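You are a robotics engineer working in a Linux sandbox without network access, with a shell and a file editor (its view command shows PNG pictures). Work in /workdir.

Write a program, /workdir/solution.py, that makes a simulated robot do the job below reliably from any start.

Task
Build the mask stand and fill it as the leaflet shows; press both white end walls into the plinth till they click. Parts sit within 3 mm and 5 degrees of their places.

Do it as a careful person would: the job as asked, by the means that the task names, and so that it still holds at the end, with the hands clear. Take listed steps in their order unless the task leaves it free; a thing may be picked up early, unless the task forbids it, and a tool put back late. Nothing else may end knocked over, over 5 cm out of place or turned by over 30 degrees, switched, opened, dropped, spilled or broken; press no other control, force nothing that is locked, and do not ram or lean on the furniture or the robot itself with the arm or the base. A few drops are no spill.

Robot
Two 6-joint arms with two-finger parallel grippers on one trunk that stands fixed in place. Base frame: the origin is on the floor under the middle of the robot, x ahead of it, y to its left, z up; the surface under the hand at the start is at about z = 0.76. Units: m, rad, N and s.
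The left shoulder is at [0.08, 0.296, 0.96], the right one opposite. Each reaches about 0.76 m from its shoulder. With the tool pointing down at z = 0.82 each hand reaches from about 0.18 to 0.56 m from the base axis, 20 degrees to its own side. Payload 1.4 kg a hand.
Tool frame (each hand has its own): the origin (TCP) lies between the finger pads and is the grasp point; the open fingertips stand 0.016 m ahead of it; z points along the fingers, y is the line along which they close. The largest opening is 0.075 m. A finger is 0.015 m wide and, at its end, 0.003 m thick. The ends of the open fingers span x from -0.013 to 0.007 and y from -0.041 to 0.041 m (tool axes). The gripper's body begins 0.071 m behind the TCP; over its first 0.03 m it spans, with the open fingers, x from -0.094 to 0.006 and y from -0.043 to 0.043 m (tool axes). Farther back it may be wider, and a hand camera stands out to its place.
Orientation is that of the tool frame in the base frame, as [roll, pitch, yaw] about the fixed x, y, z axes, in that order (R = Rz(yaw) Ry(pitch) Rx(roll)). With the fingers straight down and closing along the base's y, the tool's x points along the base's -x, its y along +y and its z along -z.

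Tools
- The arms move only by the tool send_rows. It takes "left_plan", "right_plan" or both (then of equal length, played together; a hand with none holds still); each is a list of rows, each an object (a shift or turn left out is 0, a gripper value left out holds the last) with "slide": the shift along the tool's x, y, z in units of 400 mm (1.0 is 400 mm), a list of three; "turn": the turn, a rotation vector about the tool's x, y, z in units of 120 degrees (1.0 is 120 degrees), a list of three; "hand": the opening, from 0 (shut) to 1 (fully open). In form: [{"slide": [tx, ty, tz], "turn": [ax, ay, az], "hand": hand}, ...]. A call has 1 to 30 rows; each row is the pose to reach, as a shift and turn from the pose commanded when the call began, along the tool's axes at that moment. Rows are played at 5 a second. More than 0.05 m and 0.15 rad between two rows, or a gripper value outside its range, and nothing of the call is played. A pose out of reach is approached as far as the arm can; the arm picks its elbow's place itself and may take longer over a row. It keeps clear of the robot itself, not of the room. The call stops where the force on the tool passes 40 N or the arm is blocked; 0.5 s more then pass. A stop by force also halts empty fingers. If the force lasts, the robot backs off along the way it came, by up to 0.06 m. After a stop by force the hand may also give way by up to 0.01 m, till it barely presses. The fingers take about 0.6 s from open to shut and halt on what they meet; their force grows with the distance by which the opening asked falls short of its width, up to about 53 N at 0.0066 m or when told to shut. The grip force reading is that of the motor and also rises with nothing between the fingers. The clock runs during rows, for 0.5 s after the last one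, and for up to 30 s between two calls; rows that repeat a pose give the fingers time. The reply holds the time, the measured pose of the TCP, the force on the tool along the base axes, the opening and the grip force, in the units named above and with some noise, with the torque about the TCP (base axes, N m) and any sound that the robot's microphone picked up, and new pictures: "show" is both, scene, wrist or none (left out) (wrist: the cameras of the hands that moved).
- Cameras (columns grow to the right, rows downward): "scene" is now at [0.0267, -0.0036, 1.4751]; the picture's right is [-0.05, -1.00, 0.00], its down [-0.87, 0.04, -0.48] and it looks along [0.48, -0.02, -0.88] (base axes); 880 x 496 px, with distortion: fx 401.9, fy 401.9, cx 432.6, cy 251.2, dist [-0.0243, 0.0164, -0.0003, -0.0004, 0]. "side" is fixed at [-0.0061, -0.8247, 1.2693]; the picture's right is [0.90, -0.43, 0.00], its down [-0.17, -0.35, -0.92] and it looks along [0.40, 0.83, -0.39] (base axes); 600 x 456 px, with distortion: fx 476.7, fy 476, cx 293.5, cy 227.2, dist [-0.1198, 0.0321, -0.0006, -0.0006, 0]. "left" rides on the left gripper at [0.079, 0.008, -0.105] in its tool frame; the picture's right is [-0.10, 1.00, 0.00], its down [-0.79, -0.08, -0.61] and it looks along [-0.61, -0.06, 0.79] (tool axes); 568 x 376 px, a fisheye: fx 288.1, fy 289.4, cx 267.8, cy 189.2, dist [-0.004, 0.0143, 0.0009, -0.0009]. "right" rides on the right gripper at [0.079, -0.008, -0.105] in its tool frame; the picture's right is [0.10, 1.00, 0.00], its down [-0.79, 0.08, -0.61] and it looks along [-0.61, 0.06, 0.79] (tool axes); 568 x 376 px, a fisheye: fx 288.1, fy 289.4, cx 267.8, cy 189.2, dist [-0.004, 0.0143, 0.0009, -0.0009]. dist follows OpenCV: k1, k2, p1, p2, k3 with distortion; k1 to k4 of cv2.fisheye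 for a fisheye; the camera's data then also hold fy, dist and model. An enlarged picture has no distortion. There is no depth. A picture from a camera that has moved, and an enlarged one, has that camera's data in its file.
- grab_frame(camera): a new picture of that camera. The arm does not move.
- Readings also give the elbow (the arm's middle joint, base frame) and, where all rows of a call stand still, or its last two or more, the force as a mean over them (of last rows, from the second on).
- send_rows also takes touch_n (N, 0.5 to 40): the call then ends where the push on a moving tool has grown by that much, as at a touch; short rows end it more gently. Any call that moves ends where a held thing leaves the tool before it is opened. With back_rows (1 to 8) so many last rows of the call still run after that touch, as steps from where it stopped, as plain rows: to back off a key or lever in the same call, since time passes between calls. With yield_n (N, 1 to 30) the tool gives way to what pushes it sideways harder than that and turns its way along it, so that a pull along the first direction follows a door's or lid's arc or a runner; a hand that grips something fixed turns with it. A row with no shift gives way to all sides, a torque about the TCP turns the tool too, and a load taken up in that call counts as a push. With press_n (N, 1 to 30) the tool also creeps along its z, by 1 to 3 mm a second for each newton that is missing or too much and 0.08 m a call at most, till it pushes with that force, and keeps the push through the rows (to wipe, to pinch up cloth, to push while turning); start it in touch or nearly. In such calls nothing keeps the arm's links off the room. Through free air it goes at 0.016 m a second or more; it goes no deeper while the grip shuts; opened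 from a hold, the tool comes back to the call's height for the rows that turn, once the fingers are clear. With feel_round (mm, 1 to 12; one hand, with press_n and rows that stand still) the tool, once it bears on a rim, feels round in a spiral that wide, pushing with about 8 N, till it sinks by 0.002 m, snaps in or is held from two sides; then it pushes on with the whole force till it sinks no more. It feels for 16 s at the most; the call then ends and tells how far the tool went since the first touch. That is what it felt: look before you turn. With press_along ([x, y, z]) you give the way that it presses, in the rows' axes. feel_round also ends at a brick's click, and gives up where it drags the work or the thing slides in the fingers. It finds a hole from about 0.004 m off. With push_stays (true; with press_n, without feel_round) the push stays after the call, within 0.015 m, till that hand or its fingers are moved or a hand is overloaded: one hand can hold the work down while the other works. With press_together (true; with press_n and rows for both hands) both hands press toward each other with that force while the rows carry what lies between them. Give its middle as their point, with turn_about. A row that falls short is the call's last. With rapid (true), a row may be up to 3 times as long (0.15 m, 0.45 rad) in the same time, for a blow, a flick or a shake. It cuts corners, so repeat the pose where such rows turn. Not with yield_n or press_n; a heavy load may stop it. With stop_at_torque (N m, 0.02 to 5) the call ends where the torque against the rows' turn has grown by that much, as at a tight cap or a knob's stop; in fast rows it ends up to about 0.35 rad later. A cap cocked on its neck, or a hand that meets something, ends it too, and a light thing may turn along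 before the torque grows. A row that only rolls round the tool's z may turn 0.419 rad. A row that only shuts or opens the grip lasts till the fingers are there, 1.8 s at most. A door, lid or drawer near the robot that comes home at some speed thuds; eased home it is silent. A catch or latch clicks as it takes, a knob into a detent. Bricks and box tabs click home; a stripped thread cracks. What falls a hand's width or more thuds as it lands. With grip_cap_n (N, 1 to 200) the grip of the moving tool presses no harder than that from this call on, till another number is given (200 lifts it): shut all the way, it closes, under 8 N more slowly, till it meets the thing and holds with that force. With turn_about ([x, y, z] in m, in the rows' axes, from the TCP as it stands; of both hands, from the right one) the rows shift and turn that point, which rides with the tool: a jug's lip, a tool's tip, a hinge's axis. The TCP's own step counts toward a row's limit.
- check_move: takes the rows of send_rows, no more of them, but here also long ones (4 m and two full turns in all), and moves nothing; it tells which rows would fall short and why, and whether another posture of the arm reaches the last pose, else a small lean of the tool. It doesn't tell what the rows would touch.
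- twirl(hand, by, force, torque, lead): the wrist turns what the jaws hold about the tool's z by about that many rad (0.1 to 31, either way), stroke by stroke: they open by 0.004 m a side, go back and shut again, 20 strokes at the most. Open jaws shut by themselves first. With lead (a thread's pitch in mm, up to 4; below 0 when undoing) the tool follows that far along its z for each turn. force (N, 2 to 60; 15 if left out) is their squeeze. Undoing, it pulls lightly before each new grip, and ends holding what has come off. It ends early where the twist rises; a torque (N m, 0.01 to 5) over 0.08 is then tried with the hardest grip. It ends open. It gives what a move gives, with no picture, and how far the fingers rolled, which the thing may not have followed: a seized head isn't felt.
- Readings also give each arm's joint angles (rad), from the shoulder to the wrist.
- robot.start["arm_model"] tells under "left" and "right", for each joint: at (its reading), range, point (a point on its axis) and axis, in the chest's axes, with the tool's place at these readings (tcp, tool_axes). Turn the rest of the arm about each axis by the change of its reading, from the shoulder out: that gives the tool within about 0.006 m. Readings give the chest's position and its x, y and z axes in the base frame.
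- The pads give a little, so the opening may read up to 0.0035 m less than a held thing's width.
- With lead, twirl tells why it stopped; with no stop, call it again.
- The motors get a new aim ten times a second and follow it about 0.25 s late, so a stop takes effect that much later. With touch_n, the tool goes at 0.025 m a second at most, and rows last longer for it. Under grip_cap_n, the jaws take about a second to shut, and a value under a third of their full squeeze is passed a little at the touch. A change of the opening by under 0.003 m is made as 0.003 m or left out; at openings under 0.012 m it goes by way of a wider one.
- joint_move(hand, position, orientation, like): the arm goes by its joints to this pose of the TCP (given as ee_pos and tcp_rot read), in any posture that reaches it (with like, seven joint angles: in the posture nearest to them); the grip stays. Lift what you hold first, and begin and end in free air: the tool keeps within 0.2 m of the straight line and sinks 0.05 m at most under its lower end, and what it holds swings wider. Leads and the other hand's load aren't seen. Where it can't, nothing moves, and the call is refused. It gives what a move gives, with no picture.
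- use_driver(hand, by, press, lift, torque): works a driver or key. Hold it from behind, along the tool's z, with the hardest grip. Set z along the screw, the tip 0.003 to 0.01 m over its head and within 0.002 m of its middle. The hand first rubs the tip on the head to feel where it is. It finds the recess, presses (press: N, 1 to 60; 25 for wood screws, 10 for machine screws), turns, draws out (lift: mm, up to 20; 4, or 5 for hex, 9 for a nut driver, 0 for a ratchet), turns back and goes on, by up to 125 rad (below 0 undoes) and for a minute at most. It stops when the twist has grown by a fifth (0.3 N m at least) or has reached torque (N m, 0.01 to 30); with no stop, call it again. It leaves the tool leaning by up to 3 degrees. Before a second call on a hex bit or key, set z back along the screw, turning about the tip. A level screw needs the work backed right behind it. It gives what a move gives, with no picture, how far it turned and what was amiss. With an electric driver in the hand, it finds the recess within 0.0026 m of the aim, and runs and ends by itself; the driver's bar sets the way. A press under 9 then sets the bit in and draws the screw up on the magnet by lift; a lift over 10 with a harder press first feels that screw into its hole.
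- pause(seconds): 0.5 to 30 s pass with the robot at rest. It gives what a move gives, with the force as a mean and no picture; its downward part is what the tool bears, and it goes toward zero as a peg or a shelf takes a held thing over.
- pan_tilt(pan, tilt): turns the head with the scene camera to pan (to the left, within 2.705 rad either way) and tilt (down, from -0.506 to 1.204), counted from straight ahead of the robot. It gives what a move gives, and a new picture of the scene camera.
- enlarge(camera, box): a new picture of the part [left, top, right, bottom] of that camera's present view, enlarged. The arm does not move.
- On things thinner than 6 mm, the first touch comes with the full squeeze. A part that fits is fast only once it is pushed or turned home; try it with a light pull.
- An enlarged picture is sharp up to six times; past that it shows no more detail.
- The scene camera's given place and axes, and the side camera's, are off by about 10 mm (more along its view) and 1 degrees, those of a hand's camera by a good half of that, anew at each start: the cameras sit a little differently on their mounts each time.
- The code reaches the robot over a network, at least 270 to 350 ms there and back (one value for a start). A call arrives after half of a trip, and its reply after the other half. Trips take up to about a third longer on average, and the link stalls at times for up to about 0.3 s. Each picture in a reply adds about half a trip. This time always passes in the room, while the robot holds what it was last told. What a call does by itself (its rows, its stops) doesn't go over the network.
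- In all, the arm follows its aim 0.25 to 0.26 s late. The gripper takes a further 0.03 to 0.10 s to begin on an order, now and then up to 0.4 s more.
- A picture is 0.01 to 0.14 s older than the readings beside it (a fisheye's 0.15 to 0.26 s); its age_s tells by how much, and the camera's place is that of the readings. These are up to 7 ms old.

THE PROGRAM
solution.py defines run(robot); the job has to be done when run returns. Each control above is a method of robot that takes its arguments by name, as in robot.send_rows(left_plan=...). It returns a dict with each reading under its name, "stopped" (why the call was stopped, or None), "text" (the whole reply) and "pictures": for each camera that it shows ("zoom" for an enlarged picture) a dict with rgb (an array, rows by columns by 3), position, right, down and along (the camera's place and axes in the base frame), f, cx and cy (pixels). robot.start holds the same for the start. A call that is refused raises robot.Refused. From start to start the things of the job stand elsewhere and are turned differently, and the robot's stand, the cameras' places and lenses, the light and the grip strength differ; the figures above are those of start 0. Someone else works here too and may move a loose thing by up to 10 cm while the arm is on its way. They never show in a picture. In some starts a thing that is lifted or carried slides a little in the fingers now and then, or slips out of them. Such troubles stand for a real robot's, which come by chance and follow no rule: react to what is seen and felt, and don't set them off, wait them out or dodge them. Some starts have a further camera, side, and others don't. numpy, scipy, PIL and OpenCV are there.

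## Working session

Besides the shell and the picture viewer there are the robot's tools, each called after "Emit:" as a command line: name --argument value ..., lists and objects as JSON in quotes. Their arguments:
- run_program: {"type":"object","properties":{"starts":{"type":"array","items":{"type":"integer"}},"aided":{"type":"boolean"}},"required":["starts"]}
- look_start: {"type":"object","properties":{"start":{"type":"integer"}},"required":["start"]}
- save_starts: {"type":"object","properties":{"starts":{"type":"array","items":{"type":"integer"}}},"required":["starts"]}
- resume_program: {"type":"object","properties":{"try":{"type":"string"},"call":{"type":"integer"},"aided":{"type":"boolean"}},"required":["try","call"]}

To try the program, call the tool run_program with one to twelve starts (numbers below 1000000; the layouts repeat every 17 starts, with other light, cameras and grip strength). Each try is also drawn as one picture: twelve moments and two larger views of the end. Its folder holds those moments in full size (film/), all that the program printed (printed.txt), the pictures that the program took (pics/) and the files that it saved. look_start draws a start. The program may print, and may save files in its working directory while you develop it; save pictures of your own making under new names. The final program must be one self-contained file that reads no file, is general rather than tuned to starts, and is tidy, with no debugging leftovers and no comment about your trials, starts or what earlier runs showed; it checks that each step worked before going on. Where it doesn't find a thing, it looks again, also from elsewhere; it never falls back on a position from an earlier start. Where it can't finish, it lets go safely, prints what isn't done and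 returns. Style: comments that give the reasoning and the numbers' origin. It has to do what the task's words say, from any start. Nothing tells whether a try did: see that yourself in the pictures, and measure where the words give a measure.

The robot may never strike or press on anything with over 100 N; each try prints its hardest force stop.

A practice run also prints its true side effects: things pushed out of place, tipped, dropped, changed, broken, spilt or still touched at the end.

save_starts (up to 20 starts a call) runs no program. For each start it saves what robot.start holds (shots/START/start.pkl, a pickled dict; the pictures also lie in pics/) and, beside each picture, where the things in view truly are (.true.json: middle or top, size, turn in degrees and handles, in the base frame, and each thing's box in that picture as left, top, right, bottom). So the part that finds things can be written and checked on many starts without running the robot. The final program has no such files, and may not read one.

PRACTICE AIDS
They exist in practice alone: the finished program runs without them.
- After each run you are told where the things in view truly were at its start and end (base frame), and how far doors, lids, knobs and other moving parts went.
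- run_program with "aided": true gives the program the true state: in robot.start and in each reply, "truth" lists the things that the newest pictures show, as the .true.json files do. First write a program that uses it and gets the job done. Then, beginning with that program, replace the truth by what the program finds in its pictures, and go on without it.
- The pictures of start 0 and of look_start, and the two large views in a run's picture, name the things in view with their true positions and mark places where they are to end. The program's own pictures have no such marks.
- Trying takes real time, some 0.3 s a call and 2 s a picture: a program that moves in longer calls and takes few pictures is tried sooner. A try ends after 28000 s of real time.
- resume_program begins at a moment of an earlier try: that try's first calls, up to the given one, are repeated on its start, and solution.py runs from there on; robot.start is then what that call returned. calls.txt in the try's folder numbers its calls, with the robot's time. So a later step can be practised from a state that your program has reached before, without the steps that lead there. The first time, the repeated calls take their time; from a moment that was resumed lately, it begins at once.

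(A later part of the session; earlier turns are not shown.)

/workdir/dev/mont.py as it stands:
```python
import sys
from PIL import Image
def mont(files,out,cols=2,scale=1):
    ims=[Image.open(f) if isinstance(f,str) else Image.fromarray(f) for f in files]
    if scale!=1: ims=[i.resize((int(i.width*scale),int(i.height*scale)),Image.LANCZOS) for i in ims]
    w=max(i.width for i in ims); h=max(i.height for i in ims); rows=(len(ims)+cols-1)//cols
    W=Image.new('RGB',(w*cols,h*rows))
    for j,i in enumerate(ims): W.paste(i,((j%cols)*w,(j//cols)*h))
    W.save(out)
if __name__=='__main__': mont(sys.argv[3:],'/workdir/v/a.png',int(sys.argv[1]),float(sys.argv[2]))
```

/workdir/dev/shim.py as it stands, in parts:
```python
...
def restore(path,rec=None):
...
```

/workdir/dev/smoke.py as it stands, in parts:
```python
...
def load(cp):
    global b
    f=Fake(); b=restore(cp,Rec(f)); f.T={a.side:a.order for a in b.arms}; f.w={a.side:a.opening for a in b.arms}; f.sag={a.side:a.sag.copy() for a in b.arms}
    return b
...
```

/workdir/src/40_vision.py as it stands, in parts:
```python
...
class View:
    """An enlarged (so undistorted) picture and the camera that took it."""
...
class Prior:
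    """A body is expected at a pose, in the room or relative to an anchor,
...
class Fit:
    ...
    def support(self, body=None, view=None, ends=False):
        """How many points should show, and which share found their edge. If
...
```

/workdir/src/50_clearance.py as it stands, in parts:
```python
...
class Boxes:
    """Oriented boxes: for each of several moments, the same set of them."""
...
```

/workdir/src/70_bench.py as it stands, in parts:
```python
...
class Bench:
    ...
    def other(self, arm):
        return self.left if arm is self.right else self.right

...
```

```bash
cd /workdir/runs; for c in confirm drop_stale '<genexpr>'; do echo "== $c"; cat 064_*/shows.txt | awk -v c="$c" '$1==c' | awk '{k=$2; print k,$3,$4,$5,$6}' | sort -k1,1 -k5,5n | awk '$5<0.7' | head -40; cat 064_*/shows.txt | awk -v c="$c" '$1==c' | wc -l; done; W=1500 ../dev/ev.sh 064_start1907 064_start1916; grep -h "floor\|^held\|^hold\|^#" 064_start1907/log.txt 064_start1916/log.txt
```

```text
== confirm
0
== drop_stale
0
== <genexpr>
0
--- 064_start1907
drop_stale plinth 214 0.96 130 0.95 drop_stale left_wall 154 0.84 127 0.81 drop_stale right_wall 134 0.83 107 0.80 drop_stale blue_panel 79 0.96 19 0.89 drop_stale orange_panel 78 0.99 16 0.94 drop_stale green_panel 73 0.97 10 0.80 drop_stale yellow_bundle 85 0.92 35 0.89 drop_stale blue_bundle 108 0.89 43 0.95 drop_stale header_rail 106 0.96 20 0.90 plan6.9 hold right [ -12.41 -111.8 -4. ] [ 0.48 -0.06 -0.88] confirm header_rail 494 0.95 98 0.91 confirm header_rail 398 0.94 62 0.81 <genexpr> header_rail 577 0.91 120 0.77 held [-0.8 1.2 -4.1 | 2.8 -2.2 0.5] # 0 None drop_stale plinth 213 0.95 129 0.95 drop_stale left_wall 154 0.82 127 0.80 drop_stale right_wall 134 0.81 107 0.78 drop_stale blue_panel 79 0.96 19 0.89 drop_stale orange_panel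 77 0.99 16 0.94 drop_stale green_panel 73 0.93 10 0.60 drop_stale yellow_bundle 85 0.94 35 0.86 drop_stale blue_bundle 107 0.88 43 0.95 drop_stale header_rail 105 0.26 20 0.65 drop_stale header_rail 108 0.96 20 0.90 plan4.9 hold right [ -12.45 -111.8 -4.01] [ 0.44 -0.05 -0.9 ] confirm header_rail 507 0.95 86 0.90 confirm header_rail 439 0.94 66 0.74 <genexpr> header_rail 585 0.90 125 0.74 held [-1.2 0.7 -2.4 | 1.6 -1.9 0.3] # 1 None drop_stale plinth 213 0.94 129 0.93 drop_stale left_wall 154 0.82 127 0.80 drop_stale right_wall 134 0.83 107 0.80 drop_stale blue_panel 79 0.96 19 0.89 drop_stale orange_panel 77 0.96 16 0.81 drop_stale green_panel 73 0.93 10 0.60 drop_stale yellow_bundle 85 0.94 35 0.86 drop_stale blue_bundle 107 0.86 43 0.95 
--- 064_start1916
drop_stale plinth 205 0.94 123 0.92 drop_stale left_wall 178 0.87 151 0.85 drop_stale right_wall 136 0.79 109 0.76 drop_stale blue_panel 75 0.97 17 0.94 drop_stale orange_panel 74 0.99 14 0.93 drop_stale green_panel 71 0.97 9 0.78 drop_stale yellow_bundle 88 1.00 40 1.00 drop_stale blue_bundle 123 0.92 44 0.84 drop_stale header_rail 110 0.96 26 0.88 plan4.7 hold right [-12.36 111.8 -4.2 ] [ 0.5 -0.05 -0.86] confirm header_rail 239 0.98 32 0.91 confirm header_rail 202 0.95 33 0.73 <genexpr> header_rail 378 0.78 93 0.41 trouble the header rail slid in the fingers # 0 the header rail slid in the fingers drop_stale plinth 204 0.95 122 0.92 drop_stale left_wall 178 0.84 151 0.82 drop_stale right_wall 136 0.79 109 0.75 drop_stale blue_panel 75 0.97 17 0.94 drop_stale orange_panel 74 0.99 14 0.93 drop_stale green_panel 71 0.97 9 0.78 drop_stale yellow_bundle 88 0.86 40 0.95 drop_stale blue_bundle 123 0.91 44 0.84 drop_stale header_rail 109 0.50 26 0.00 drop_stale header_rail 112 0.68 27 0.56 plan4.8 hold right [-12.41 111.8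 -4. ] [ 0.48 -0.05 -0.88] confirm header_rail 227 0.50 35 0.49 confirm header_rail 201 0.43 35 0.23 trouble the header rail is not where it was # 1 the header rail is not where it was drop_stale plinth 202 0.94 120 0.92 drop_stale left_wall 178 0.83 151 0.80 drop_stale right_wall 136 0.78 109 0.73 drop_stale blue_panel 75 0.96 17 0.94 drop_stale orange_panel 74 0.99 14 0.93 drop_stale green_panel 71 0.96 9 0.67 drop_stale yellow_bundle 88 0.85 40 0.93 drop_stale 
hold right [ -12.41 -111.8    -4.  ] [ 0.48 -0.06 -0.88]
floor [6.9  1.34 9.6 ]
floor [9.52 1.38 7.99]
floor [8.51 0.53 2.33]
held [-0.8 1.2 -4.1 | 2.8 -2.2 0.5]
# 0 None
hold right [ -12.45 -111.8    -4.01] [ 0.44 -0.05 -0.9 ]
floor [4.81 0.63 3.03]
floor [7.24 1.05 3.32]
floor [8.33 0.62 3.11]
held [-1.2 0.7 -2.4 | 1.6 -1.9 0.3]
# 1 None
hold right [ -12.46 -111.8    -3.84] [ 0.36 -0.04 -0.93]
floor [ 1.8  -0.01  1.99]
floor [ 1.69 -0.5   1.79]
floor [ 4.99 -0.59  1.84]
held [-0.4 0.2 -1.8 | 1.9 -1.5 0.4]
# 2 None
hold right [ -12.45 -111.8    -4.01] [ 0.44 -0.05 -0.9 ]
floor [1.77 0.8  1.44]
floor [ 3.55 -0.54  1.21]
floor [3.78 0.54 1.52]
held [-0.9 0.8 -4.7 | 1.4 -4.8 0.2]
# 3 None
hold right [-12.36 111.8   -4.2 ] [ 0.5  -0.05 -0.86]
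floor [ 7.03  1.57 10.26]
floor [7.95 1.95 9.15]
floor [12.07  3.11 10.18]
# 0 the header rail slid in the fingers
hold right [-12.41 111.8   -4.  ] [ 0.48 -0.05 -0.88]
# 1 the header rail is not where it was
hold right [ -12.45 -111.8    -4.01] [ 0.44 -0.04 -0.9 ]
floor [2.97 0.74 2.75]
floor [5.95 0.55 2.52]
floor [ 6.04 -0.15  2.22]
held [-1.2 1.6 -3.2 | 2.5 -1.4 0.0]
# 2 None
hold right [ -12.43 -111.8    -3.91] [ 0.35 -0.03 -0.94]
floor [ 1.63 -0.42  1.16]
floor [ 4.44 -0.1   1.23]
floor [4.34 0.8  0.92]
held [0.2 0.9 0.0 | -0.0 -1.0 0.9]
# 3 None
```

```bash
cd /workdir/runs; for c in confirm drop_stale '<genexpr>'; do echo "== $c"; cat 064_*/log.txt | awk -v c="$c" '$1==c' | awk '{k=$2; print k,$3,$4,$5,$6}' | sort -k1,1 -k5,5n | awk '$5<0.66 && $4>=15' | head -30; cat 064_*/log.txt | awk -v c="$c" '$1==c' | wc -l; done; cat ../src/87_fingertips.py
```

```text
== confirm
header_rail 201 0.43 35 0.23
header_rail 227 0.50 35 0.49
header_rail 561 0.74 134 0.55
header_rail 124 0.94 18 0.61
header_rail 476 0.91 80 0.62
header_rail 485 0.91 85 0.62
header_rail 461 0.91 81 0.63
header_rail 147 0.90 23 0.65
46
== drop_stale
header_rail 109 0.50 26 0.00
header_rail 102 0.35 24 0.04
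header_rail 109 0.25 21 0.24
header_rail 107 0.64 25 0.40
header_rail 100 0.53 24 0.42
header_rail 101 0.64 19 0.47
header_rail 99 0.58 23 0.52
header_rail 112 0.68 27 0.56
header_rail 110 0.55 27 0.63
header_rail 112 0.87 27 0.63
header_rail 105 0.26 20 0.65
221
== <genexpr>
header_rail 232 0.54 66 0.21
header_rail 737 0.52 197 0.26
header_rail 704 0.56 188 0.28
header_rail 154 0.78 33 0.30
header_rail 618 0.84 120 0.38
header_rail 378 0.78 93 0.41
header_rail 623 0.85 117 0.47
header_rail 208 0.82 41 0.51
header_rail 474 0.91 74 0.65
24


# --------------------------------------------- working with the fingertips

# The shut fingers in the tool's frame: they are 5.5 mm thick together at their
# end, and a third more for each millimetre behind it.
SHUT_FINGERS = np.vstack([FINGER_SIDE + np.outer(
    side * (2.75 * MM + (16 * MM - FINGER_SIDE[:, 2]) / 6), Y) for side in (-1, 1)])
FINGER_RIDGES = np.array(list(product((0, 0.37), (-1 / 6, 1 / 6), [1])))  # towards the end
TIP = np.array([1.5, 0, 16]) * MM
HARDEST_PRESS = 37  # N as the arm reads it; the robot stops at 40


def touching(turns, spot, normal, among=True):
    """Poses of the hand, so turned, that have their fingertips over a spot and
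    just touch the plane through it. Only some points of the fingers may count."""
    heights = (SHUT_FINGERS - TIP) @ turns[:, :3, :3].transpose(0, 2, 1) @ normal
    hands = turns.copy()
    hands[:, :3, 3] = (spot - turns[:, :3, :3] @ TIP
                       - np.outer(np.where(among, heights, 0).min(1), normal))
    return hands


def choose_finger(bench, wall):
    """The free arm that can best press on a wall, and its hand's pose. Off the
    middle it takes up to twice the force, so the notch is the best place."""
    ways = []
    for y, z, along, yaws in ((0, 120, 8, (0, 180)), (-28, 130, 15, range(0, 360, 45)),
                              (28, 130, 15, range(0, 360, 45))):
        leans = np.array(list(product(along * np.arange(-2, 3), range(-45, 46, 15), yaws)))
        hands = wall.T @ touching(np.array([spin(X, a) @ spin(Y, b) @ spin(Z, c) @ DOWN
                                            for a, b, c in leans * DEG]),
                                  np.array([0, y, z]) * MM, Z)
        for arm in (arm for arm in bench.arms if not arm.load):
            obstacles = bench.obstacles(arm, [wall], parked=True)
            # The farther out an arm has to reach, the softer it is.
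            costs = (abs(y) / 10 + (leans[:, 0] / 1.5 / along) ** 2 + (leans[:, 1] / 25) ** 2
                     + np.linalg.norm(wall.T[:2, 3] - arm.chain.shoulder[:2]) / 0.05 + sum(
                         awkwardness(arm, at(z=z) @ hands, 0, obstacles) for z in (0.002, 0.03)))
            ways += [(cost, arm, hand) for cost, hand in zip(costs, hands) if cost < np.inf]
    if not ways:
        raise Trouble(f"no hand can press on the {wall.name}")
    return min(ways, key=lambda way: way[0])[1:]


def press_down(bench, arm, most):
    """Press straight down, 4 N harder each time, till a click is heard or the
    hand reads the most that is allowed. Returns the force that was reached."""
    rest, (turns, give) = arm.q + arm.sag, arm.bend(-Z, apply(arm.hand, TIP))
    heard = len(bench.robot.sounds)
    # What the aim leads by, in newtons; up to a third of that is lost on the way.
    lead, felt, longest = 0, 0, min(1.5 * most, 0.19 / np.linalg.norm(give))
    while felt < most - 1.5 and lead < longest and "snap" not in bench.robot.sounds[heard:]:
        more = 4 if lead else 12
        if (lead + more) * turns[1] > 0.19:
            # A shoulder that trails by more counts as blocked, and is stopped
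            # half a second later. If a click is owing, the rest comes at once.
            if bench.robot.latched == 2:
                break
            more = np.inf
        more = min(more, most - felt, longest - lead + 0.1)
        try:
            arm.play(rest + np.outer(lead + more * np.array([0.5, 1, 1, 1, 1]), turns))
        except Trouble:
            arm.regain()
            lead, felt = 0, felt + 0.8 * more
            break
        lead, felt = lead + more, np.linalg.norm(arm.reply[arm.side + "_contact_force"])
        print("push", arm.side, round(lead), round(felt))
    arm.play(rest + np.outer(np.linspace(lead, 0, 5)[1:], turns))
    return felt


def press_on(bench, wall, most):
    """Press on a wall with shut fingers. Returns the force that was reached."""
    if wall.T is None:
        raise Trouble("the plinth is not to be seen")
    arm, hand = choose_finger(bench, wall)
    spot = inverse(wall.T) @ hand
    bench.park(bench.other(arm))
    bench.travel(arm, at(z=0.025) @ hand, 0)
    bench.look(arm, [bench.plinth, wall], bench.with_plinth(wall))
    # The fingers settle 6 mm over the wall's top, and creep down from there.
    hover = at(z=wall.shape.high[2] + 0.006 - apply(spot, TIP)[2]) @ wall.T @ spot
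    for allowed in (0.7, 1.0, 1.3):
        arm.glide(hover, 0.005)
        if np.linalg.norm(gap(hover, arm.hand)[:2]) < allowed * MM:
            break
    arm.creep(arm.joints(line(arm.hand, at(z=-0.003) @ wall.T @ spot, 0.002, 0.01)))
    print("touch", arm.side, apply(spot, TIP) / MM, spot[:3, 2], gap(wall.T @ spot, arm.hand)[:3] / MM)
    resting = arm.hand
    force = press_down(bench, arm, most)
    arm.creep(arm.joints(line(resting, at(z=0.025) @ resting, 0.005, 0.01)))
    print("again", wall.name, arm.side[0], force)
    return force


def click_walls(bench, anyway=False):
    """See to it that both walls have clicked and stay so.

    A nudge at a wall's top can spring its catch. That is heard but can't be
    seen, so after a pop both walls are in doubt. A wall is cleared by a click;
    or, as a click may go unheard, by staying silent under a much harder press
    than it took at first.
    """
    robot, doubtful = bench.robot, bench.walls
    if robot.latched == 2 and not anyway:
        return
    # While one hand is full, the other may be too far off to succeed.
    for attempt in range(2 if any(arm.load for arm in bench.arms) else 6):
        for wall in doubtful:
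            robot.sounds.clear()
            ample, force = min(wall.click_force + 8, HARDEST_PRESS - 4), 0
            try:
                force = press_on(bench, wall, HARDEST_PRESS if attempt else ample + 3)
            except Trouble as trouble:
                print("trouble", trouble)
                with suppress(Trouble):
                    survey(bench)
            if "snap" in robot.sounds and wall.click_force == np.inf:
                wall.click_force = force or HARDEST_PRESS
            if "pop" in robot.sounds:
                doubtful = bench.walls
            firm = attempt and force > ample and wall.click_force < np.inf
            if robot.sounds[-1] == "snap" if robot.sounds else firm:
                doubtful = [other for other in doubtful if other is not wall]
            if robot.latched == 2 and (attempt or not anyway):
                return
        if robot.latched == 2 or not doubtful:
            robot.latched = 2
            return
    raise Trouble("the walls don't both click")


def lying(bench, part):
    """The board's far edge, the pose of a lying bundle as seen from there,
    and the two lower corners of its foot, the nearer one first. Top and foot
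    are alike, so the side towards the board is taken for the foot."""
    edge, middle = bench.board.T @ at(BOARD.high[0]), at(*part.shape.middle)
    T = max((inverse(edge) @ part.T @ middle @ flip @ inverse(middle)
             for flip in [at()] + [spin(axis, np.pi) for axis in (X, Y, Z)]),
            key=lambda T: T[0, 2] - T[2, 0] + T[0, 0] + T[2, 2])
    part.T = edge @ T
    corners = apply(T, part.shape.high * [[1, -1, 0], [1, 1, 0]])
    return edge, T, corners[np.argsort(corners[:, 0])]


# A stroke of the fingers: the spot on a bundle's side where they bear and that
# side's normal, the poses that the bundle goes through, and the force in each.
Stroke = namedtuple("Stroke", "spot normal poses forces")
CLAMP = 4  # N, several times its weight, keeps a bundle between edge and fingers


def shove(bench, part):
    """The stroke that lays a bundle square to the board's far edge and just
    beyond it. Where the leaflet leaves no room, it goes sideways instead."""
    edge, T, corners = lying(bench, part)
    long, yaw = part.shape.high[1], heading(T[:3, 1]) - 90 * DEG
    # A bar that is pushed near one end turns about the far third of its length.
    pivot = np.array([0.3, 0.7]) @ corners
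    ahead = max(0.008 - pivot[0], 0)
    goal = at(ahead) @ turned_about(pivot, Z, -yaw) @ T
    lever = long ** 2 / 3 * yaw / max(goal[0, 3] - T[0, 3], MM)
    spot, normal = np.clip(lever, 0.02 - long, long - 0.02) * Y, -Z
    leaflet = bench.leaflet
    if leaflet.T is not None and Boxes.riding(edge @ goal, part.shape.bounds).clearance(
            Boxes.riding(leaflet.T, LEAFLET.bounds))[0] < 0.003:
        sheet, own = (apply(inverse(edge), thing.corners)[:, 1] for thing in (leaflet, part))
        side = np.copysign(1, own.mean() - sheet.mean())  # the leaflet's nearer end
        far = min((side * sheet).max() + 0.012 - (side * own).min(), 0.09)
        goal = T @ at(y=side * far)
        spot, normal = part.shape.middle - side * long * Y, -side * Y
    poses = edge @ np.array([T] + line(T, goal, 0.003, 0.03))
    return Stroke(spot, normal, poses, np.zeros((len(poses), 3)))


def tip_up(bench, part):
    """The stroke that draws a bundle's foot square against the board's edge
    and tips it over that, to 75 degrees at first."""
    edge, T, corners = lying(bench, part)
    rise, yaw = np.arcsin(T[2, 2]), heading(T[:3, 1]) - 90 * DEG
    slide = max(corners[0, 0] - BOARD_THICK * MM * np.tan(rise), 0)
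    poses = [T] + line(T, at(-slide) @ T, 0.003, 1)
    poses += [turned_about(corners[0] - slide * X, Z, -angle) @ poses[-1]
              for angle in np.linspace(0, yaw, int(abs(yaw) / 0.02) + 2)[1:]]
    tipping = [spin(Y, -angle) @ poses[-1] for angle in np.linspace(0, 75 * DEG - rise, 30)]
    sizes = CLAMP * np.r_[np.zeros(len(poses)), np.linspace(0, 1, 5), np.ones(30)]
    poses = np.array(poses + tipping[:1] * 5 + tipping)
    # The fingers bear 15 mm below the upper face; less where the bundle leans
    # on the leaflet and leaves them little room. To save reach, they bear up to
    # an eighth of its length off the middle, towards the nearer shoulder; any
    # more, and its other end slides down the edge.
    aside = min(apply(inverse(part.T), [arm.chain.shoulder for arm in bench.arms])[:, 1], key=abs)
    spot = np.array([-MM - 0.01 * np.sin(rise), np.clip(aside / 5, *part.shape.bounds[:, 1] / 4),
                     part.shape.high[2]])
    towards = -unit((poses @ at(*spot))[:, :3, 3] * [1, 0, 1]) @ edge[:3, :3].T
    return Stroke(spot, Z, edge @ poses, sizes[:, None] * towards)


def next_stroke(bench, part):
    _, T, corners = lying(bench, part)
    print("lying", corners.ravel() / MM, T[:3, 2])
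    on_board = corners[0, 0] < 0 and corners[0, 2] > -BOARD_THICK * MM / 2
    return shove if on_board or abs(T[0, 1]) > np.sin(16 * DEG) else tip_up


def stroking(part, stroke, T, turns):
    """The poses of the hand, so turned, while the bundle is in a pose."""
    turns = inverse(T) @ turns
    beside = ((SHUT_FINGERS - TIP) @ turns[:, 0, :3].T).T + stroke.spot[0] > part.shape.low[0]
    return T @ touching(turns, stroke.spot, stroke.normal, beside)


def hand_turns(bench, part):
    """For each arm, ways to turn its hand that lean away from its shoulder."""
    return {arm: np.array([
        spin(Z, heading(part.T[:3, 3] - arm.chain.shoulder) + swing * DEG)
        @ spin(Y, -tilt * DEG) @ spin(Z, yaw * DEG) @ DOWN for swing, tilt, yaw in product(
            range(-45, 46, 15), range(0, 61, 3), range(-90, 91, 15))]) for arm in bench.arms}


def choose_stroker(bench, part, stroke, choices):
    """The arm for a stroke, and how its hand is turned throughout. It has to
    lean forward to reach, but fingers that overhang the bundle's upper edge at
    a slope near 40 degrees slide over it. They may brush the leaflet, which is
    light enough to give way."""
    found, first = [], stroke.poses[0]
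    body = np.vstack([HAND_BODY, HAND_CAMERA])
    for arm, turns in choices.items():
        obstacles = bench.obstacles(arm, [part], parked=True)
        firm = bench.obstacles(arm, [part, bench.leaflet], parked=True)
        ridges = FINGER_RIDGES @ (inverse(first) @ turns)[:, :3, :3].transpose(0, 2, 1)
        slope = np.arctan2(ridges @ stroke.normal, ridges @ X).max(1).clip(0)
        costs = (slope / (25 * DEG)) ** 4 + awkwardness(
            arm, stroking(part, stroke, first, turns) @ at(z=-0.04), 0, obstacles, -0.005)
        for T in stroke.poses[np.linspace(0, len(stroke.poses) - 1, 5).astype(int)]:
            can = np.isfinite(costs)
            if can.any():
                hands = stroking(part, stroke, T, turns[can])
                room = Boxes.riding(hands, body).clearance(Boxes.riding(T, part.shape.bounds))
                costs[can] += np.where(room > 0.006, (
                    awkwardness(arm, hands, 0, firm, -MM)
                    + awkwardness(arm, hands, 0, obstacles, -0.025) / 3) / 3, np.inf)
        found.append((costs.min(), arm, turns[costs.argmin()], slope[costs.argmin()]))
    cost, arm, turn, slope = min(found, key=lambda way: way[0])
    print("stroker", arm.side, "%.1f" % cost, turn[:3, 2], turn[:3, 0], "slope %.0f" % (slope / DEG))
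    if cost == np.inf:
        raise Trouble(f"no hand can get at the lying {part.name}")
    return arm, turn[None]


def size_up(bench, arm, part):
    """Fit a bundle that is being tipped, and may be ten degrees off. Its foot
    bears on the board's edge, so it can only turn about that and slide on it."""
    views = [bench.hand_view(arm), bench.head_view(part.corners, 30)]
    hand = Prior(arm.camera, arm.camera.T, 2, 0.5)
    for deg, tries in ((7, 300), (2, 60)):
        T = lying(bench, part)[1]
        x, _, z = apply(inverse(T), T[1, 3] * Y)
        part.T = part.T @ at(z=z)
        fit = Fit(views, bench.things, bench.things, [part, arm.camera],
                  [hand, Prior(part, part.T, (2, 2, 0.3), (0.3, deg, 1), about=at(x))], tries)
    print("sized", "%d %.2f" % fit.support(part))
    return fit.shows(part, 0.65)


def set_upright(bench, arm, part, aim):
    """Go on tipping by sight, from the joints' present aim. The bundle will
    stand up to 13 mm over the edge. It falls back from 4 degrees outward, and
    also on the rebound from 1 degree inward; so it is left a degree short."""
    for _ in range(5):
        if not size_up(bench, arm, part):
            return
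        edge, T, corners = lying(bench, part)
        short = np.arctan2(T[0, 2], T[2, 2]) - DEG
        tip = apply(inverse(edge) @ arm.hand, TIP)
        print("short", round(short / DEG, 1), corners.ravel() / MM, apply(inverse(T), tip) / MM)
        if not 1.5 * DEG < abs(short) < 45 * DEG:
            return
        short *= 0.85  # it goes easier towards the end
        turns = [spin(Y, -angle) for angle in np.linspace(0, short, int(abs(short) / 0.03) + 3)]
        q = arm.joints([shifted(arm.hand, edge[:3, :3] @ (apply(R, tip) - tip)) for R in turns])
        arm.creep(aim + q - q[0], aim)
        aim, part.T = aim + q[-1] - q[0], edge @ turns[-1] @ T


def make_stroke(bench, part):
    kind = next_stroke(bench, part)
    arm, turn = choose_stroker(bench, part, kind(bench, part), hand_turns(bench, part))

    def over_start(height):
        """The hand's pose so high over a spot 4 mm beside the stroke's start."""
        stroke = kind(bench, part)
        return shifted(stroking(part, stroke, part.T, turn)[0],
                       0.004 * part.T[:3, :3] @ stroke.normal + height * Z)

    bench.park(bench.other(arm))
    bench.travel(arm, way_out(arm, over_start(0.015), 0, bench.obstacles(arm), 0.035), 0)
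    bench.confirm(arm, part)
    if next_stroke(bench, part) is not kind:
        return
    # The tremor that settles the hand must not shake the leaflet, or a bundle
    # that leans on it sinks. So the hand settles 15 mm up and creeps from there.
    for allowed in (1.5, 2, 3):
        # The looks may show that the arm has less reach than its readings tell.
        hinge = unit(np.cross(part.T[:3, 3] - arm.chain.shoulder, Z))
        turn = choose_stroker(bench, part, kind(bench, part), {arm: np.array(
            [spin(hinge, lean * DEG) @ turn[0] for lean in range(0, 10, 2)])})[1]
        arm.glide(over_start(0.015), 0.005)
        bench.look(arm, [part], part.corners)
        print("start", gap(over_start(0.015), arm.hand)[:3] / MM, part.T[:3, 2])
        if np.linalg.norm(gap(over_start(0.015), arm.hand)[:2]) < allowed * MM:
            break
    # Friction may hold a stretched arm several millimetres too high.
    height = 0
    for _ in range(3):
        arm.creep(arm.joints(line(arm.hand, over_start(height), 0.002, 0.01)))
        above = gap(over_start(0), arm.hand)[2]
        print("start0", gap(over_start(0), arm.hand)[:3] / MM, arm.q[2])
        if above < 2 * MM:
            break
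        height -= min(above, 5 * MM)
    stroke = kind(bench, part)
    hands = np.vstack([stroking(part, stroke, T, turn) for T in stroke.poses])
    q = arm.joints(hands) + arm.bend(stroke.forces, apply(arm.hand, TIP))[0]
    arm.creep(q)
    print("end", gap(hands[-1], arm.hand)[:3] / MM)
    part.T = stroke.poses[-1]
    # Fingers that have slipped off have sprung away by their lead.
    if kind is tip_up and apart(hands[-1], arm.hand)[0] < 0.018:
        set_upright(bench, arm, part, q[-1])
    clear = shifted(arm.hand, 0.01 * part.T[:3, :3] @ stroke.normal)
    arm.creep(arm.joints([arm.hand] * 2 + line(arm.hand, clear, 0.001, 1)))
    arm.creep(arm.joints(line(clear, way_out(arm, clear, 0, bench.obstacles(arm), 0.035), 0.005, 1)))
    part.T = None
    survey(bench)
    identify(bench, bench.leaflet, bench.head_view())


def stand_up(bench, part):
    """A bundle that lies flat is too big for the fingers. It is stood up
    against the 10 mm step at the board's far edge."""
    for _ in range(6):
        if part.T is not None and part.T[2, 2] < 0.7:
            make_stroke(bench, part)
    if part.T is None or part.T[2, 2] < 0.7:
        raise Trouble(f"the {part.name} does not stand up")
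```

```bash
cd /workdir/runs; grep -h "floor\|^held\|^hold\|^#\|genexpr\|look\|trouble" 064_start1920/log.txt | cut -c1-230; cat ../dev/t83.py
```

```text
  [11] look l d[14.0 -5.0 -1.4 | -0.3 -1.0 -0.2] all:1073/0.88 plinth:227/0.87 ends plinth:140/0.81 views 1073/0.88  0.7s
  [17] look r d[8.6 5.5 6.3 | 3.9 -3.7 -2.9] all:1113/0.83 plinth:183/0.96 ends plinth:118/0.94 views 1113/0.83  0.8s
hold right [-11.24 -28.23  22.  ] [ 0.01  0.07 -1.  ]
  [24] look r d[1.2 -1.2 -2.5 | 0.9 -2.6 -0.4] all:1050/0.90 headerr:574/0.96 ends headerr:92/0.93 views 412/0.89 638/0.91  0.6s
  [27] look r d[-1.9 -3.7 0.5 | -0.9 -4.0 0.1] all:954/0.89 headerr:516/0.94 ends headerr:70/0.83 views 363/0.88 591/0.90  0.4s
trouble the right arm can't reach that far
# 0 the right arm can't reach that far
hold right [-11.13 -15.85  22.  ] [ 0.06  0.44 -0.9 ]
  [38] look r d[1.8 5.2 3.0 | -0.2 0.5 0.7] all:1088/0.88 headerr:559/0.94 ends headerr:98/0.92 views 477/0.83 611/0.91  0.4s
  [41] look r d[1.1 -1.3 -0.2 | 0.2 -1.0 0.1] all:903/0.91 headerr:471/0.97 ends headerr:51/0.98 views 378/0.89 525/0.92  0.4s
floor [2.06 1.28 2.46]
floor [2.11 2.02 2.28]
floor [3.15 2.57 2.22]
  [51] look r d[-1.1 1.0 1.3 | -0.5 0.3 0.2] all:1233/0.81 headerr:656/0.88 ends headerr:120/0.74 views 178/0.95 270/0.95 208/0.74  grip[-1.1 -1.3 0.0 | 0.4 -0.3 -0.7] sd[0.1 0.1 0.1 | 0.1 0.1 0.1] 1.7s
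<genexpr> header_rail 656 0.88 120 0.74
held [-3.3 1.7 0.0 | 0.4 -0.3 0.7]
# 1 None
hold right [-11.13 -15.85  22.  ] [ 0.06  0.44 -0.9 ]
  [61] look r d[-4.3 1.6 -0.9 | -0.5 -1.4 0.4] all:1020/0.86 headerr:511/0.94 ends headerr:90/0.89 views 422/0.80 598/0.91  0.4s
  [64] look r d[3.4 -0.2 2.5 | 0.3 -0.7 0.0] all:885/0.90 headerr:464/0.96 ends headerr:49/0.96 views 370/0.89 515/0.91  0.4s
floor [1.88 1.4  4.05]
floor [2.1  0.99 3.62]
floor [3.09 2.05 3.61]
  [76] look r d[-0.2 -0.2 1.1 | -0.3 1.5 0.3] all:1198/0.90 headerr:655/0.94 ends headerr:118/0.85 views 185/0.94 269/0.97 201/0.89  grip[-0.8 -2.0 0.1 | 0.7 0.2 -0.8] sd[0.1 0.1 0.1 | 0.1 0.1 0.1] 1.2s
<genexpr> header_rail 655 0.94 118 0.85
held [-4.3 0.5 0.1 | 0.7 0.1 0.5]
# 2 None
hold right [-12.06 -21.87  22.  ] [ 0.08  0.59 -0.81]
  [86] look r d[2.4 -3.6 11.9 | 1.5 1.1 -0.7] all:1278/0.75 headerr:561/0.74 ends headerr:134/0.55 views 648/0.61 630/0.90  1.7s
  [89] look r d[-2.7 9.0 -13.3 | 1.4 0.3 -0.1] all:1114/0.75 headerr:566/0.85 ends headerr:170/0.87 views 510/0.65 604/0.84  1.5s
floor [1.17 1.78 0.66]
  [99] look r d[0.9 -0.7 4.7 | -0.6 -0.4 -0.3] all:1398/0.60 headerr:704/0.56 ends headerr:188/0.28 views 155/0.50 340/0.84 209/0.14  grip[-12.1 1.5 -5.0 | 0.8 0.4 -1.0] sd[0.1 0.1 0.1 | 0.1 0.1 0.1] 2.7s
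<genexpr> header_rail 704 0.56 188 0.28
  [102] look r d[0.1 -1.0 1.3 | 0.0 -0.5 0.2] all:1435/0.59 headerr:737/0.52 ends headerr:197/0.26 views 164/0.49 355/0.69 218/0.27  grip[0.0 -0.8 1.6 | 0.1 3.0 -0.4] sd[0.1 0.1 0.1 | 0.1 0.2 0.1] 2.8s
<genexpr> header_rail 737 0.52 197 0.26
trouble the header rail can't be seen in the hand
# 3 the header rail can't be seen in the hand
import sys,glob,random; from shim import *
random.seed(1); fs=sorted(glob.glob('/workdir/runs/060_*/d*.pkl')); random.shuffle(fs); print(len(fs))
b=restore('/workdir/runs/060_start215/cp_616.pkl'); by={t.name:t for t in b.things+b.parts}
R={}
for f in fs[:220]:
    if "panel" not in pickle.load(open(f,"rb"))["load"]: continue
    D=pickle.load(open(f,'rb'))
    for t in by.values():
        if t is not b.blocks: t.carrier=None; t.T=None
    for n,(T,c) in D['things'].items():
        if n!='blocks': by[n].T=T
    arm=b.left if D['side']=='left' else b.right
    views=[]
    for k,v in enumerate(D['views']):
        cam=arm.camera if k==0 else b.head if k==1 else b.other(arm).camera; cam.T=v['T']
        V=View(dict(f=v['f'],cx=v['centre'][0]+.5,cy=v['centre'][1]+.5,rgb=cv2.imdecode(v['png'],1)),cam); V.blockers=Boxes(*v['b']); views.append(V)
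    p=by[D['load']]; arm.load=p; arm.grip=D['grip']; arm.mount=D['mount']
    p.T=arm.camera.T@inverse(arm.grip@arm.mount)
    T0=p.T; cams=[v.camera.T for v in views]; row=[]
    for dy in (0,):
        for v,T in zip(views,cams): v.camera.T=T
        p.T=T0@at(y=dy)
        Fit(views,[p],b.things,[p],[b.load_prior(arm,1,3)],60)
        fit=Fit(views,b.things,b.things,[v.camera for v in views]+[p],b.camera_priors(views)+[b.load_prior(arm,1,1)])
        row+=[*fit.support(p),*fit.support(p,ends=True)]
    R.setdefault(p.name.split()[-1],[]).append(row); row[3]<.6 and print(f,D["caller"],len(views),row); arm.load=None
for n,r in []:
    r=np.array(r); ok=r[r[:,1]>.6]; print(n,len(r),len(ok),'ends n',np.percentile(ok[:,2],[0,50]),'share',np.percentile(ok[:,3],[0,5,50]),'| moved: share',np.percentile(r[:,5],[5,50,95]),'ends',np.percentile(r[:,7],[5,50,80,95]))
pickle.dump(R,open('t83.pkl','wb'))
r=np.array(R['panel']); print(r[r[:,3]<.6])
```

```bash
cd /workdir; ls runs/064_start1920 | head -50; python3 dev/mont.py 1 0.6 runs/064_start1920/o086.jpg runs/064_start1920/o089.jpg runs/064_start1920/o099.jpg
```

```text
calls.txt
cp_020.pkl
cp_034.pkl
cp_057.pkl
cp_082.pkl
d051.pkl
d076.pkl
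d099.pkl
d102.pkl
film
film.png
log.txt
looks.txt
o011.jpg
o017.jpg
o024.jpg
o027.jpg
o038.jpg
o041.jpg
o051.jpg
o061.jpg
o064.jpg
o076.jpg
o086.jpg
o089.jpg
o099.jpg
o102.jpg
pics
printed.txt
shows.txt
solution.py
trace.txt
```

View /workdir/v/a.png

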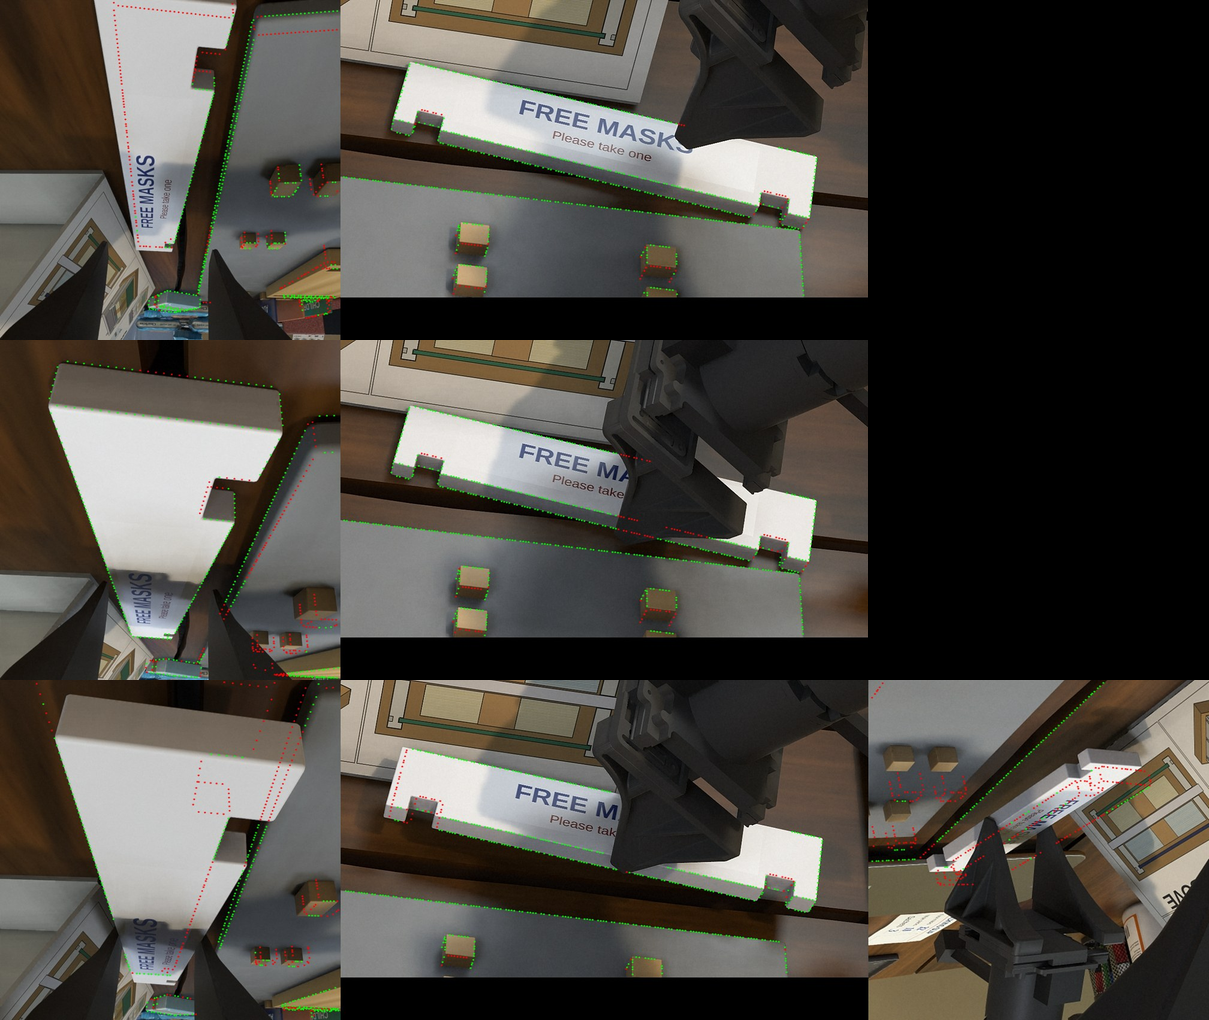

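```bash
cd /workdir/dev; cat > t84.py <<'EOF'
import sys,glob,random; from shim import *
random.seed(1); fs=sorted(glob.glob('/workdir/runs/060_*/d*.pkl')); random.shuffle(fs); fs=fs[:400]+sorted(glob.glob('/workdir/runs/064_*/d*.pkl'))
b=restore('/workdir/runs/060_start215/cp_616.pkl'); by={t.name:t for t in b.things+b.parts}
R=[]
for f in fs:
    D=pickle.load(open(f,'rb'))
    if len(D['views'])<3: continue
    for t in by.values():
        if t is not b.blocks: t.carrier=None; t.T=None
    for n,(T,c) in D['things'].items():
        if n!='blocks': by[n].T=T
    arm=b.left if D['side']=='left' else b.right
    views=[]
    for k,v in enumerate(D['views']):
        cam=arm.camera if k==0 else b.head if k==1 else b.other(arm).camera; cam.T=v['T']
        V=View(dict(f=v['f'],cx=v['centre'][0]+.5,cy=v['centre'][1]+.5,rgb=cv2.imdecode(v['png'],1)),cam); V.blockers=Boxes(*v['b']); views.append(V)
    p=by[D['load']]; known=[t for t in b.things if t is not p]
    row=[]
    for v in (views[0],views[2]):
        fit=Fit([v],known,b.things,[v.camera],[Prior(v.camera,v.camera.T,.3,.1)],0); row+=fit.support()
    R.append(row)
    if row[3]<.6 or row[1]<.55: print(f[14:],D['load'],D['caller'][-2:],np.array(row))
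R=np.array(R); print(len(R),np.percentile(R,[1,5,25,50],axis=0))
EOF
time python3 t84.py
```

```text
060_start214/d446.pkl blue bundle ['descend', 'look_at_stand'] [  33.      0.06 1176.      0.81]
060_start215/d556.pkl blue bundle ['descend', 'look_at_stand'] [   0.      0.   1188.      0.82]
060_start210/d422.pkl blue bundle ['descend', 'look_at_stand'] [  64.      0.14 1134.      0.84]
060_start215/d564.pkl blue bundle ['descend', 'look_at_stand'] [   0.      0.   1297.      0.86]
060_start207/d728.pkl header rail ['look_at_load', '<genexpr>'] [  0.     0.   324.     0.85]
060_start207/d452.pkl blue panel ['look_at_load', '<genexpr>'] [ 75.     0.4  474.     0.85]
060_start215/d248.pkl orange panel ['descend', 'look_at_stand'] [   0.      0.   1314.      0.87]
060_start205/d245.pkl orange panel ['descend', 'look_at_stand'] [  41.      0.39 1311.      0.86]
060_start214/d450.pkl blue bundle ['descend', 'look_at_stand'] [   0.      0.   1275.      0.83]
060_start215/d560.pkl blue bundle ['descend', 'look_at_stand'] [   0.      0.   1253.      0.85]
060_start215/d244.pkl orange panel ['descend', 'look_at_stand'] [   0.      0.   1292.      0.83]
064_start1916/d083.pkl header rail ['look_at_load', '<genexpr>'] [151.     0.87 290.     0.46]
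064_start1920/d051.pkl header rail ['look_at_load', '<genexpr>'] [208.     0.76 174.     0.51]
064_start1920/d099.pkl header rail ['look_at_load', '<genexpr>'] [293.     0.65 174.     0.51]
064_start1920/d102.pkl header rail ['look_at_load', '<genexpr>'] [345.     0.62 177.     0.51]
416 [[  0.     0.   141.1    0.63]
 [ 93.     0.7  293.75   0.76]
 [349.75   0.8  807.75   0.81]
 [523.     0.85 984.     0.84]]
real	1m21.264s
user	1m20.344s
sys	0m0.765s
```

```bash
cd /workdir/runs; for s in 1916 1907; do grep -v "^cand\|^drop_stale" 064_start$s/log.txt | awk '/^hold/{n++} n==1' | cut -c1-250 | head -24; done; sed -n 20,40p 064_start1916/calls.txt | cut -c1-150
```

```text
hold right [-12.36 111.8   -4.2 ] [ 0.5  -0.05 -0.86]
22 r f q [0.42 0.86 1.21 0.59 1.83 0.48] move [1143  917 -563 -435  955 1821] err [ 0  1  4 -3  0  2] sag [ 1 -2 -2  2  0  0] [-0.4 -0.2 -1.5 | -0.0 0.1 -0.1] 
24 r 697 0.94 0 0.41788 0.86444 1.21444 0.59297 1.83256 0.48077 -0.86766 0.09422 0.48816 0.54931 0.07669 0.99549 -0.05582 -0.11092 -0.49121 -0.01100 -0.87097 0.83189
  [24] look r d[-0.9 -3.0 -0.4 | -0.2 0.7 0.1] all:697/0.94 headerr:239/0.98 ends headerr:32/0.91 views 413/0.95 284/0.92  0.4s
confirm header_rail 239 0.98 32 0.91
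25 r f q [0.4  0.99 1.16 0.5  1.83 0.46] move [-17 124 -64 -93  -4 -21] err [ 3 -3  6  2  2  0] sag [ 0 -1 -5  1 -1  0] [-2.0 0.6 -0.2 | -0.2 0.2 0.1] 
27 r 548 0.93 0 0.40435 0.98573 1.15581 0.50168 1.83086 0.45991 -0.85563 0.09644 0.50853 0.57056 0.07923 0.99531 -0.05545 -0.11279 -0.51149 -0.00715 -0.85926 0.79373
  [27] look r d[-0.7 -2.7 0.4 | -0.0 0.1 -0.4] all:548/0.93 headerr:202/0.95 ends headerr:33/0.73 views 311/0.95 237/0.91  0.4s
confirm header_rail 202 0.95 33 0.73
28 r f q [0.41 0.99 1.14 0.5  1.83 0.46] move [  1   9 -16   1  -2  -1] err [ 1 -2  4 -7  3  2] sag [ 0  0 -7  4 -2 -1] [0.6 0.3 0.4 | 0.1 -0.3 -0.2] 
29 r f! q [0.4  1.04 1.08 0.48 1.83 0.45] move [ -9  70 -60  -6  -7 -10] err [ -1 -17  -7  -9   2  -4] sag [ 0  0 -7  4 -2 -1] [6.9 1.6 12.4 | 0.5 -1.8 0.1] 
floor [ 7.03  1.57 10.26]
30 r f! q [0.4  1.05 1.07 0.48 1.83 0.45] move [ 1 25 11 -4 -2  4] err [  1 -21 -14   0   8  -5] sag [ 0  0 -7  4 -2 -1] [7.8 2.0 16.3 | 0.2 -2.0 0.0] 
floor [7.95 1.95 9.15]
31 r f! q [0.4  1.05 1.07 0.46 1.83 0.45] move [ -1  30  18 -12  -8   5] err [  0 -28 -18  -8   9  -3] sag [ 0  0 -7  4 -2 -1] [11.9 3.2 22.4 | 0.7 -3.0 -0.1] 
floor [12.07  3.11 10.18]
34 r f q [0.39 1.02 1.04 0.54 1.83 0.45] move [  0 -43 -41  84   0   0] err [ -2   9   5   0 -10   4] sag [ 0 -4 -9  4  2 -3] [-2.5 -0.3 -6.9 | 0.3 0.9 -0.0] foot [573.4 -219.6 787.1 | 0.0 0.0 0.0]
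37 r 1014 0.80 1 0.39475 1.01712 1.03914 0.54040 1.82565 0.45244 -0.82432 0.07307 0.56139 0.58723 0.07913 0.99677 -0.01356 -0.11060 -0.56057 0.03325 -0.82744 0.81460
  [37] look r d[-4.6 -1.2 3.5 | 1.0 -1.2 1.4] all:1014/0.80 headerr:378/0.78 ends headerr:93/0.41 views 153/0.93 55/0.87 170/0.62  grip[0.8 -0.7 -10.2 | -2.9 -0.5 1.2] sd[0.2 0.2 0.1 | 0.1 0.2 0.1] 2.2s
<genexpr> header_rail 378 0.78 93 0.41
38 r f! q [0.39 1.03 1.11 0.43 1.82 0.42] move [   1   22   82 -111   -2  -36] err [ -4  -6 -12  -1  -6  -1] sag [ 0 -4 -9  4  2 -3] [5.0 0.6 7.1 | 0.6 -0.9 -0.0] foot [581.9 -222.9 769.8 | 0.0 0.0 0.0]
40 r c q [0.42 0.82 1.3  0.46 1.83 0.43] move [  26 -211  191   25   14   23] err [-3  3 -6  6 -2 -5] sag [ 0 -4 -9  4  2 -3] [0.6 -1.5 -0.1 | -0.1 0.2 0.1] 
trouble the header rail slid in the fingers
# 0 the header rail slid in the fingers
hold right [ -12.41 -111.8    -4.  ] [ 0.48 -0.06 -0.88]
22 r f q [0.27 0.82 1.24 0.62 1.74 0.31] move [ 980  894 -548 -435  870 1693] err [ 3  4 -4  5  0 -2] sag [-2 -3 -1 -1 -1 -1] [-0.5 1.2 -0.8 | -0.1 0.2 0.2] 
24 r 1128 0.90 0 0.26724 0.81795 1.23737 0.61825 1.73548 0.30901 -0.87400 0.11099 0.47307 0.56595 0.09599 0.99382 -0.05582 -0.19315 -0.47634 -0.00338 -0.87925 0.84769
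  [24] look r d[-2.6 -4.9 5.0 | 0.2 -0.0 -0.2] all:1128/0.90 headerr:494/0.95 ends headerr:98/0.91 views 433/0.90 695/0.91  0.5s
confirm header_rail 494 0.95 98 0.91
25 r f q [0.29 0.87 1.36 0.45 1.76 0.33] move [  19   48  127 -172   22   22] err [-1  0 -5  1  0  2] sag [-1 -3  1 -2 -2 -2] [1.4 0.2 1.6 | 0.1 -0.2 -0.2] 
27 r 1032 0.90 0 0.28598 0.86532 1.36007 0.44745 1.75812 0.33330 -0.88172 0.12120 0.45594 0.56049 0.10486 0.99261 -0.06109 -0.18923 -0.45997 -0.00606 -0.88791 0.79698
  [27] look r d[0.9 -1.7 -1.3 | 0.4 1.5 0.1] all:1032/0.90 headerr:398/0.94 ends headerr:62/0.81 views 360/0.86 672/0.93  0.5s
confirm header_rail 398 0.94 62 0.81
28 r f q [0.29 0.86 1.39 0.4  1.75 0.32] move [  0  -5  29 -43  -5 -11] err [ 0  3  2 -2 -1 -4] sag [-1 -4  0 -1 -1 -1] [-0.6 -0.2 -1.8 | -0.1 0.2 0.2] 
29 r f q [0.29 0.86 1.39 0.4  1.75 0.32] move [ 0 -3 -2  2  1  4] err [-1  4  2 -1  0  0] sag [-1 -6 -1  0 -1  0] [-0.9 -0.7 -2.4 | -0.1 0.3 -0.0] 
30 r f q [0.29 0.86 1.4  0.4  1.75 0.33] move [ 1 -4 -2  1  0  0] err [2 0 6 0 2 3] sag [-2 -6 -3  0 -2 -2] [-1.9 0.1 -1.7 | -0.1 0.3 -0.1] 
31 r f! q [0.28 0.9  1.35 0.37 1.75 0.31] move [ -8  62 -45 -24  -5  -8] err [ -1 -19  -3 -12  -3  -4] sag [-2 -6 -3  0 -2 -2] [6.9 1.6 11.7 | 0.6 -1.8 0.2] 
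floor [6.9  1.34 9.6 ]
32 r f! q [0.28 0.91 1.35 0.35 1.75 0.32] move [ 1 29  7 -2  3  4] err [ -2 -23  -8 -13  -2  -2] sag [-2 -6 -3  0 -2 -2] [9.5 1.7 15.1 | 0.7 -2.3 0.0] 
floor [9.52 1.38 7.99]
33 r f! q [0.28 0.92 1.34 0.35 1.75 0.31] move [ 2 33 11 -1  2  2] err [ -2 -20 -13  -1   2  -3] sag [-2 -6 -3  0 -2 -2] [8.5 0.8 14.4 | 0.4 -1.9 -0.1] 
floor [8.51 0.53 2.33]
36 r f q [0.28 0.88 1.31 0.45 1.76 0.31] move [  0 -51 -33  85   0   0] err [-1  7 -1 10  3 -7] sag [-1 -9 -3 -5 -4  1] [-2.9 -2.4 -4.3 | -0.6 0.9 0.2] foot [582.5 -80.4 789.7 | 0.0 0.0 0.0]
39 r 1490 0.88 1 0.27864 0.87717 1.31252 0.44757 1.76487 0.30680 -0.86871 0.09941 0.48523 0.57486 0.08190 0.99500 -0.05722 -0.19033 -0.48850 -0.00997 -0.87251 0.80478
  [39] look r d[0.1 1.5 -0.9 | 0.1 0.2 0.6] all:1490/0.88 headerr:577/0.91 ends headerr:120/0.77 views 161/0.84 286/0.97 130/0.85  grip[1.5 1.2 -12.5 | 2.8 -0.4 0.5] sd[0.1 0.1 0.1 | 0.0 0.1 0.1] 1.7s
<genexpr> header_rail 577 0.91 120 0.77
held [-0.8 1.2 -4.1 | 2.8 -2.2 0.5]
40 r f! q [0.29 0.88 1.43 0.29 1.79 0.37] move [  11    6  121 -142   26   68] err [ -1  -6  -1 -12   3  -4] sag [-1 -9 -3 -5 -4  1] [4.1 0.2 4.4 | 0.1 -1.1 0.1] foot [590.2 -78.8 768.0 | 0.0 0.0 0.0]
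20 86.7 s enlarge
21 102.9 s send_rows
22 105.7 s send_rows
23 106.1 s enlarge
24 106.8 s enlarge
25 111.5 s send_rows
26 111.9 s enlarge
27 112.6 s enlarge
28 116.2 s send_rows
29 121.5 s send_rows
30 126.6 s send_rows
31 132.1 s send_rows
32 133.8 s send_rows
33 135.4 s pause
34 139.7 s send_rows
35 140.1 s enlarge
36 140.7 s enlarge
37 141.3 s enlarge
38 148.1 s send_rows
39 149.8 s send_rows
40 152.9 s send_rows
```

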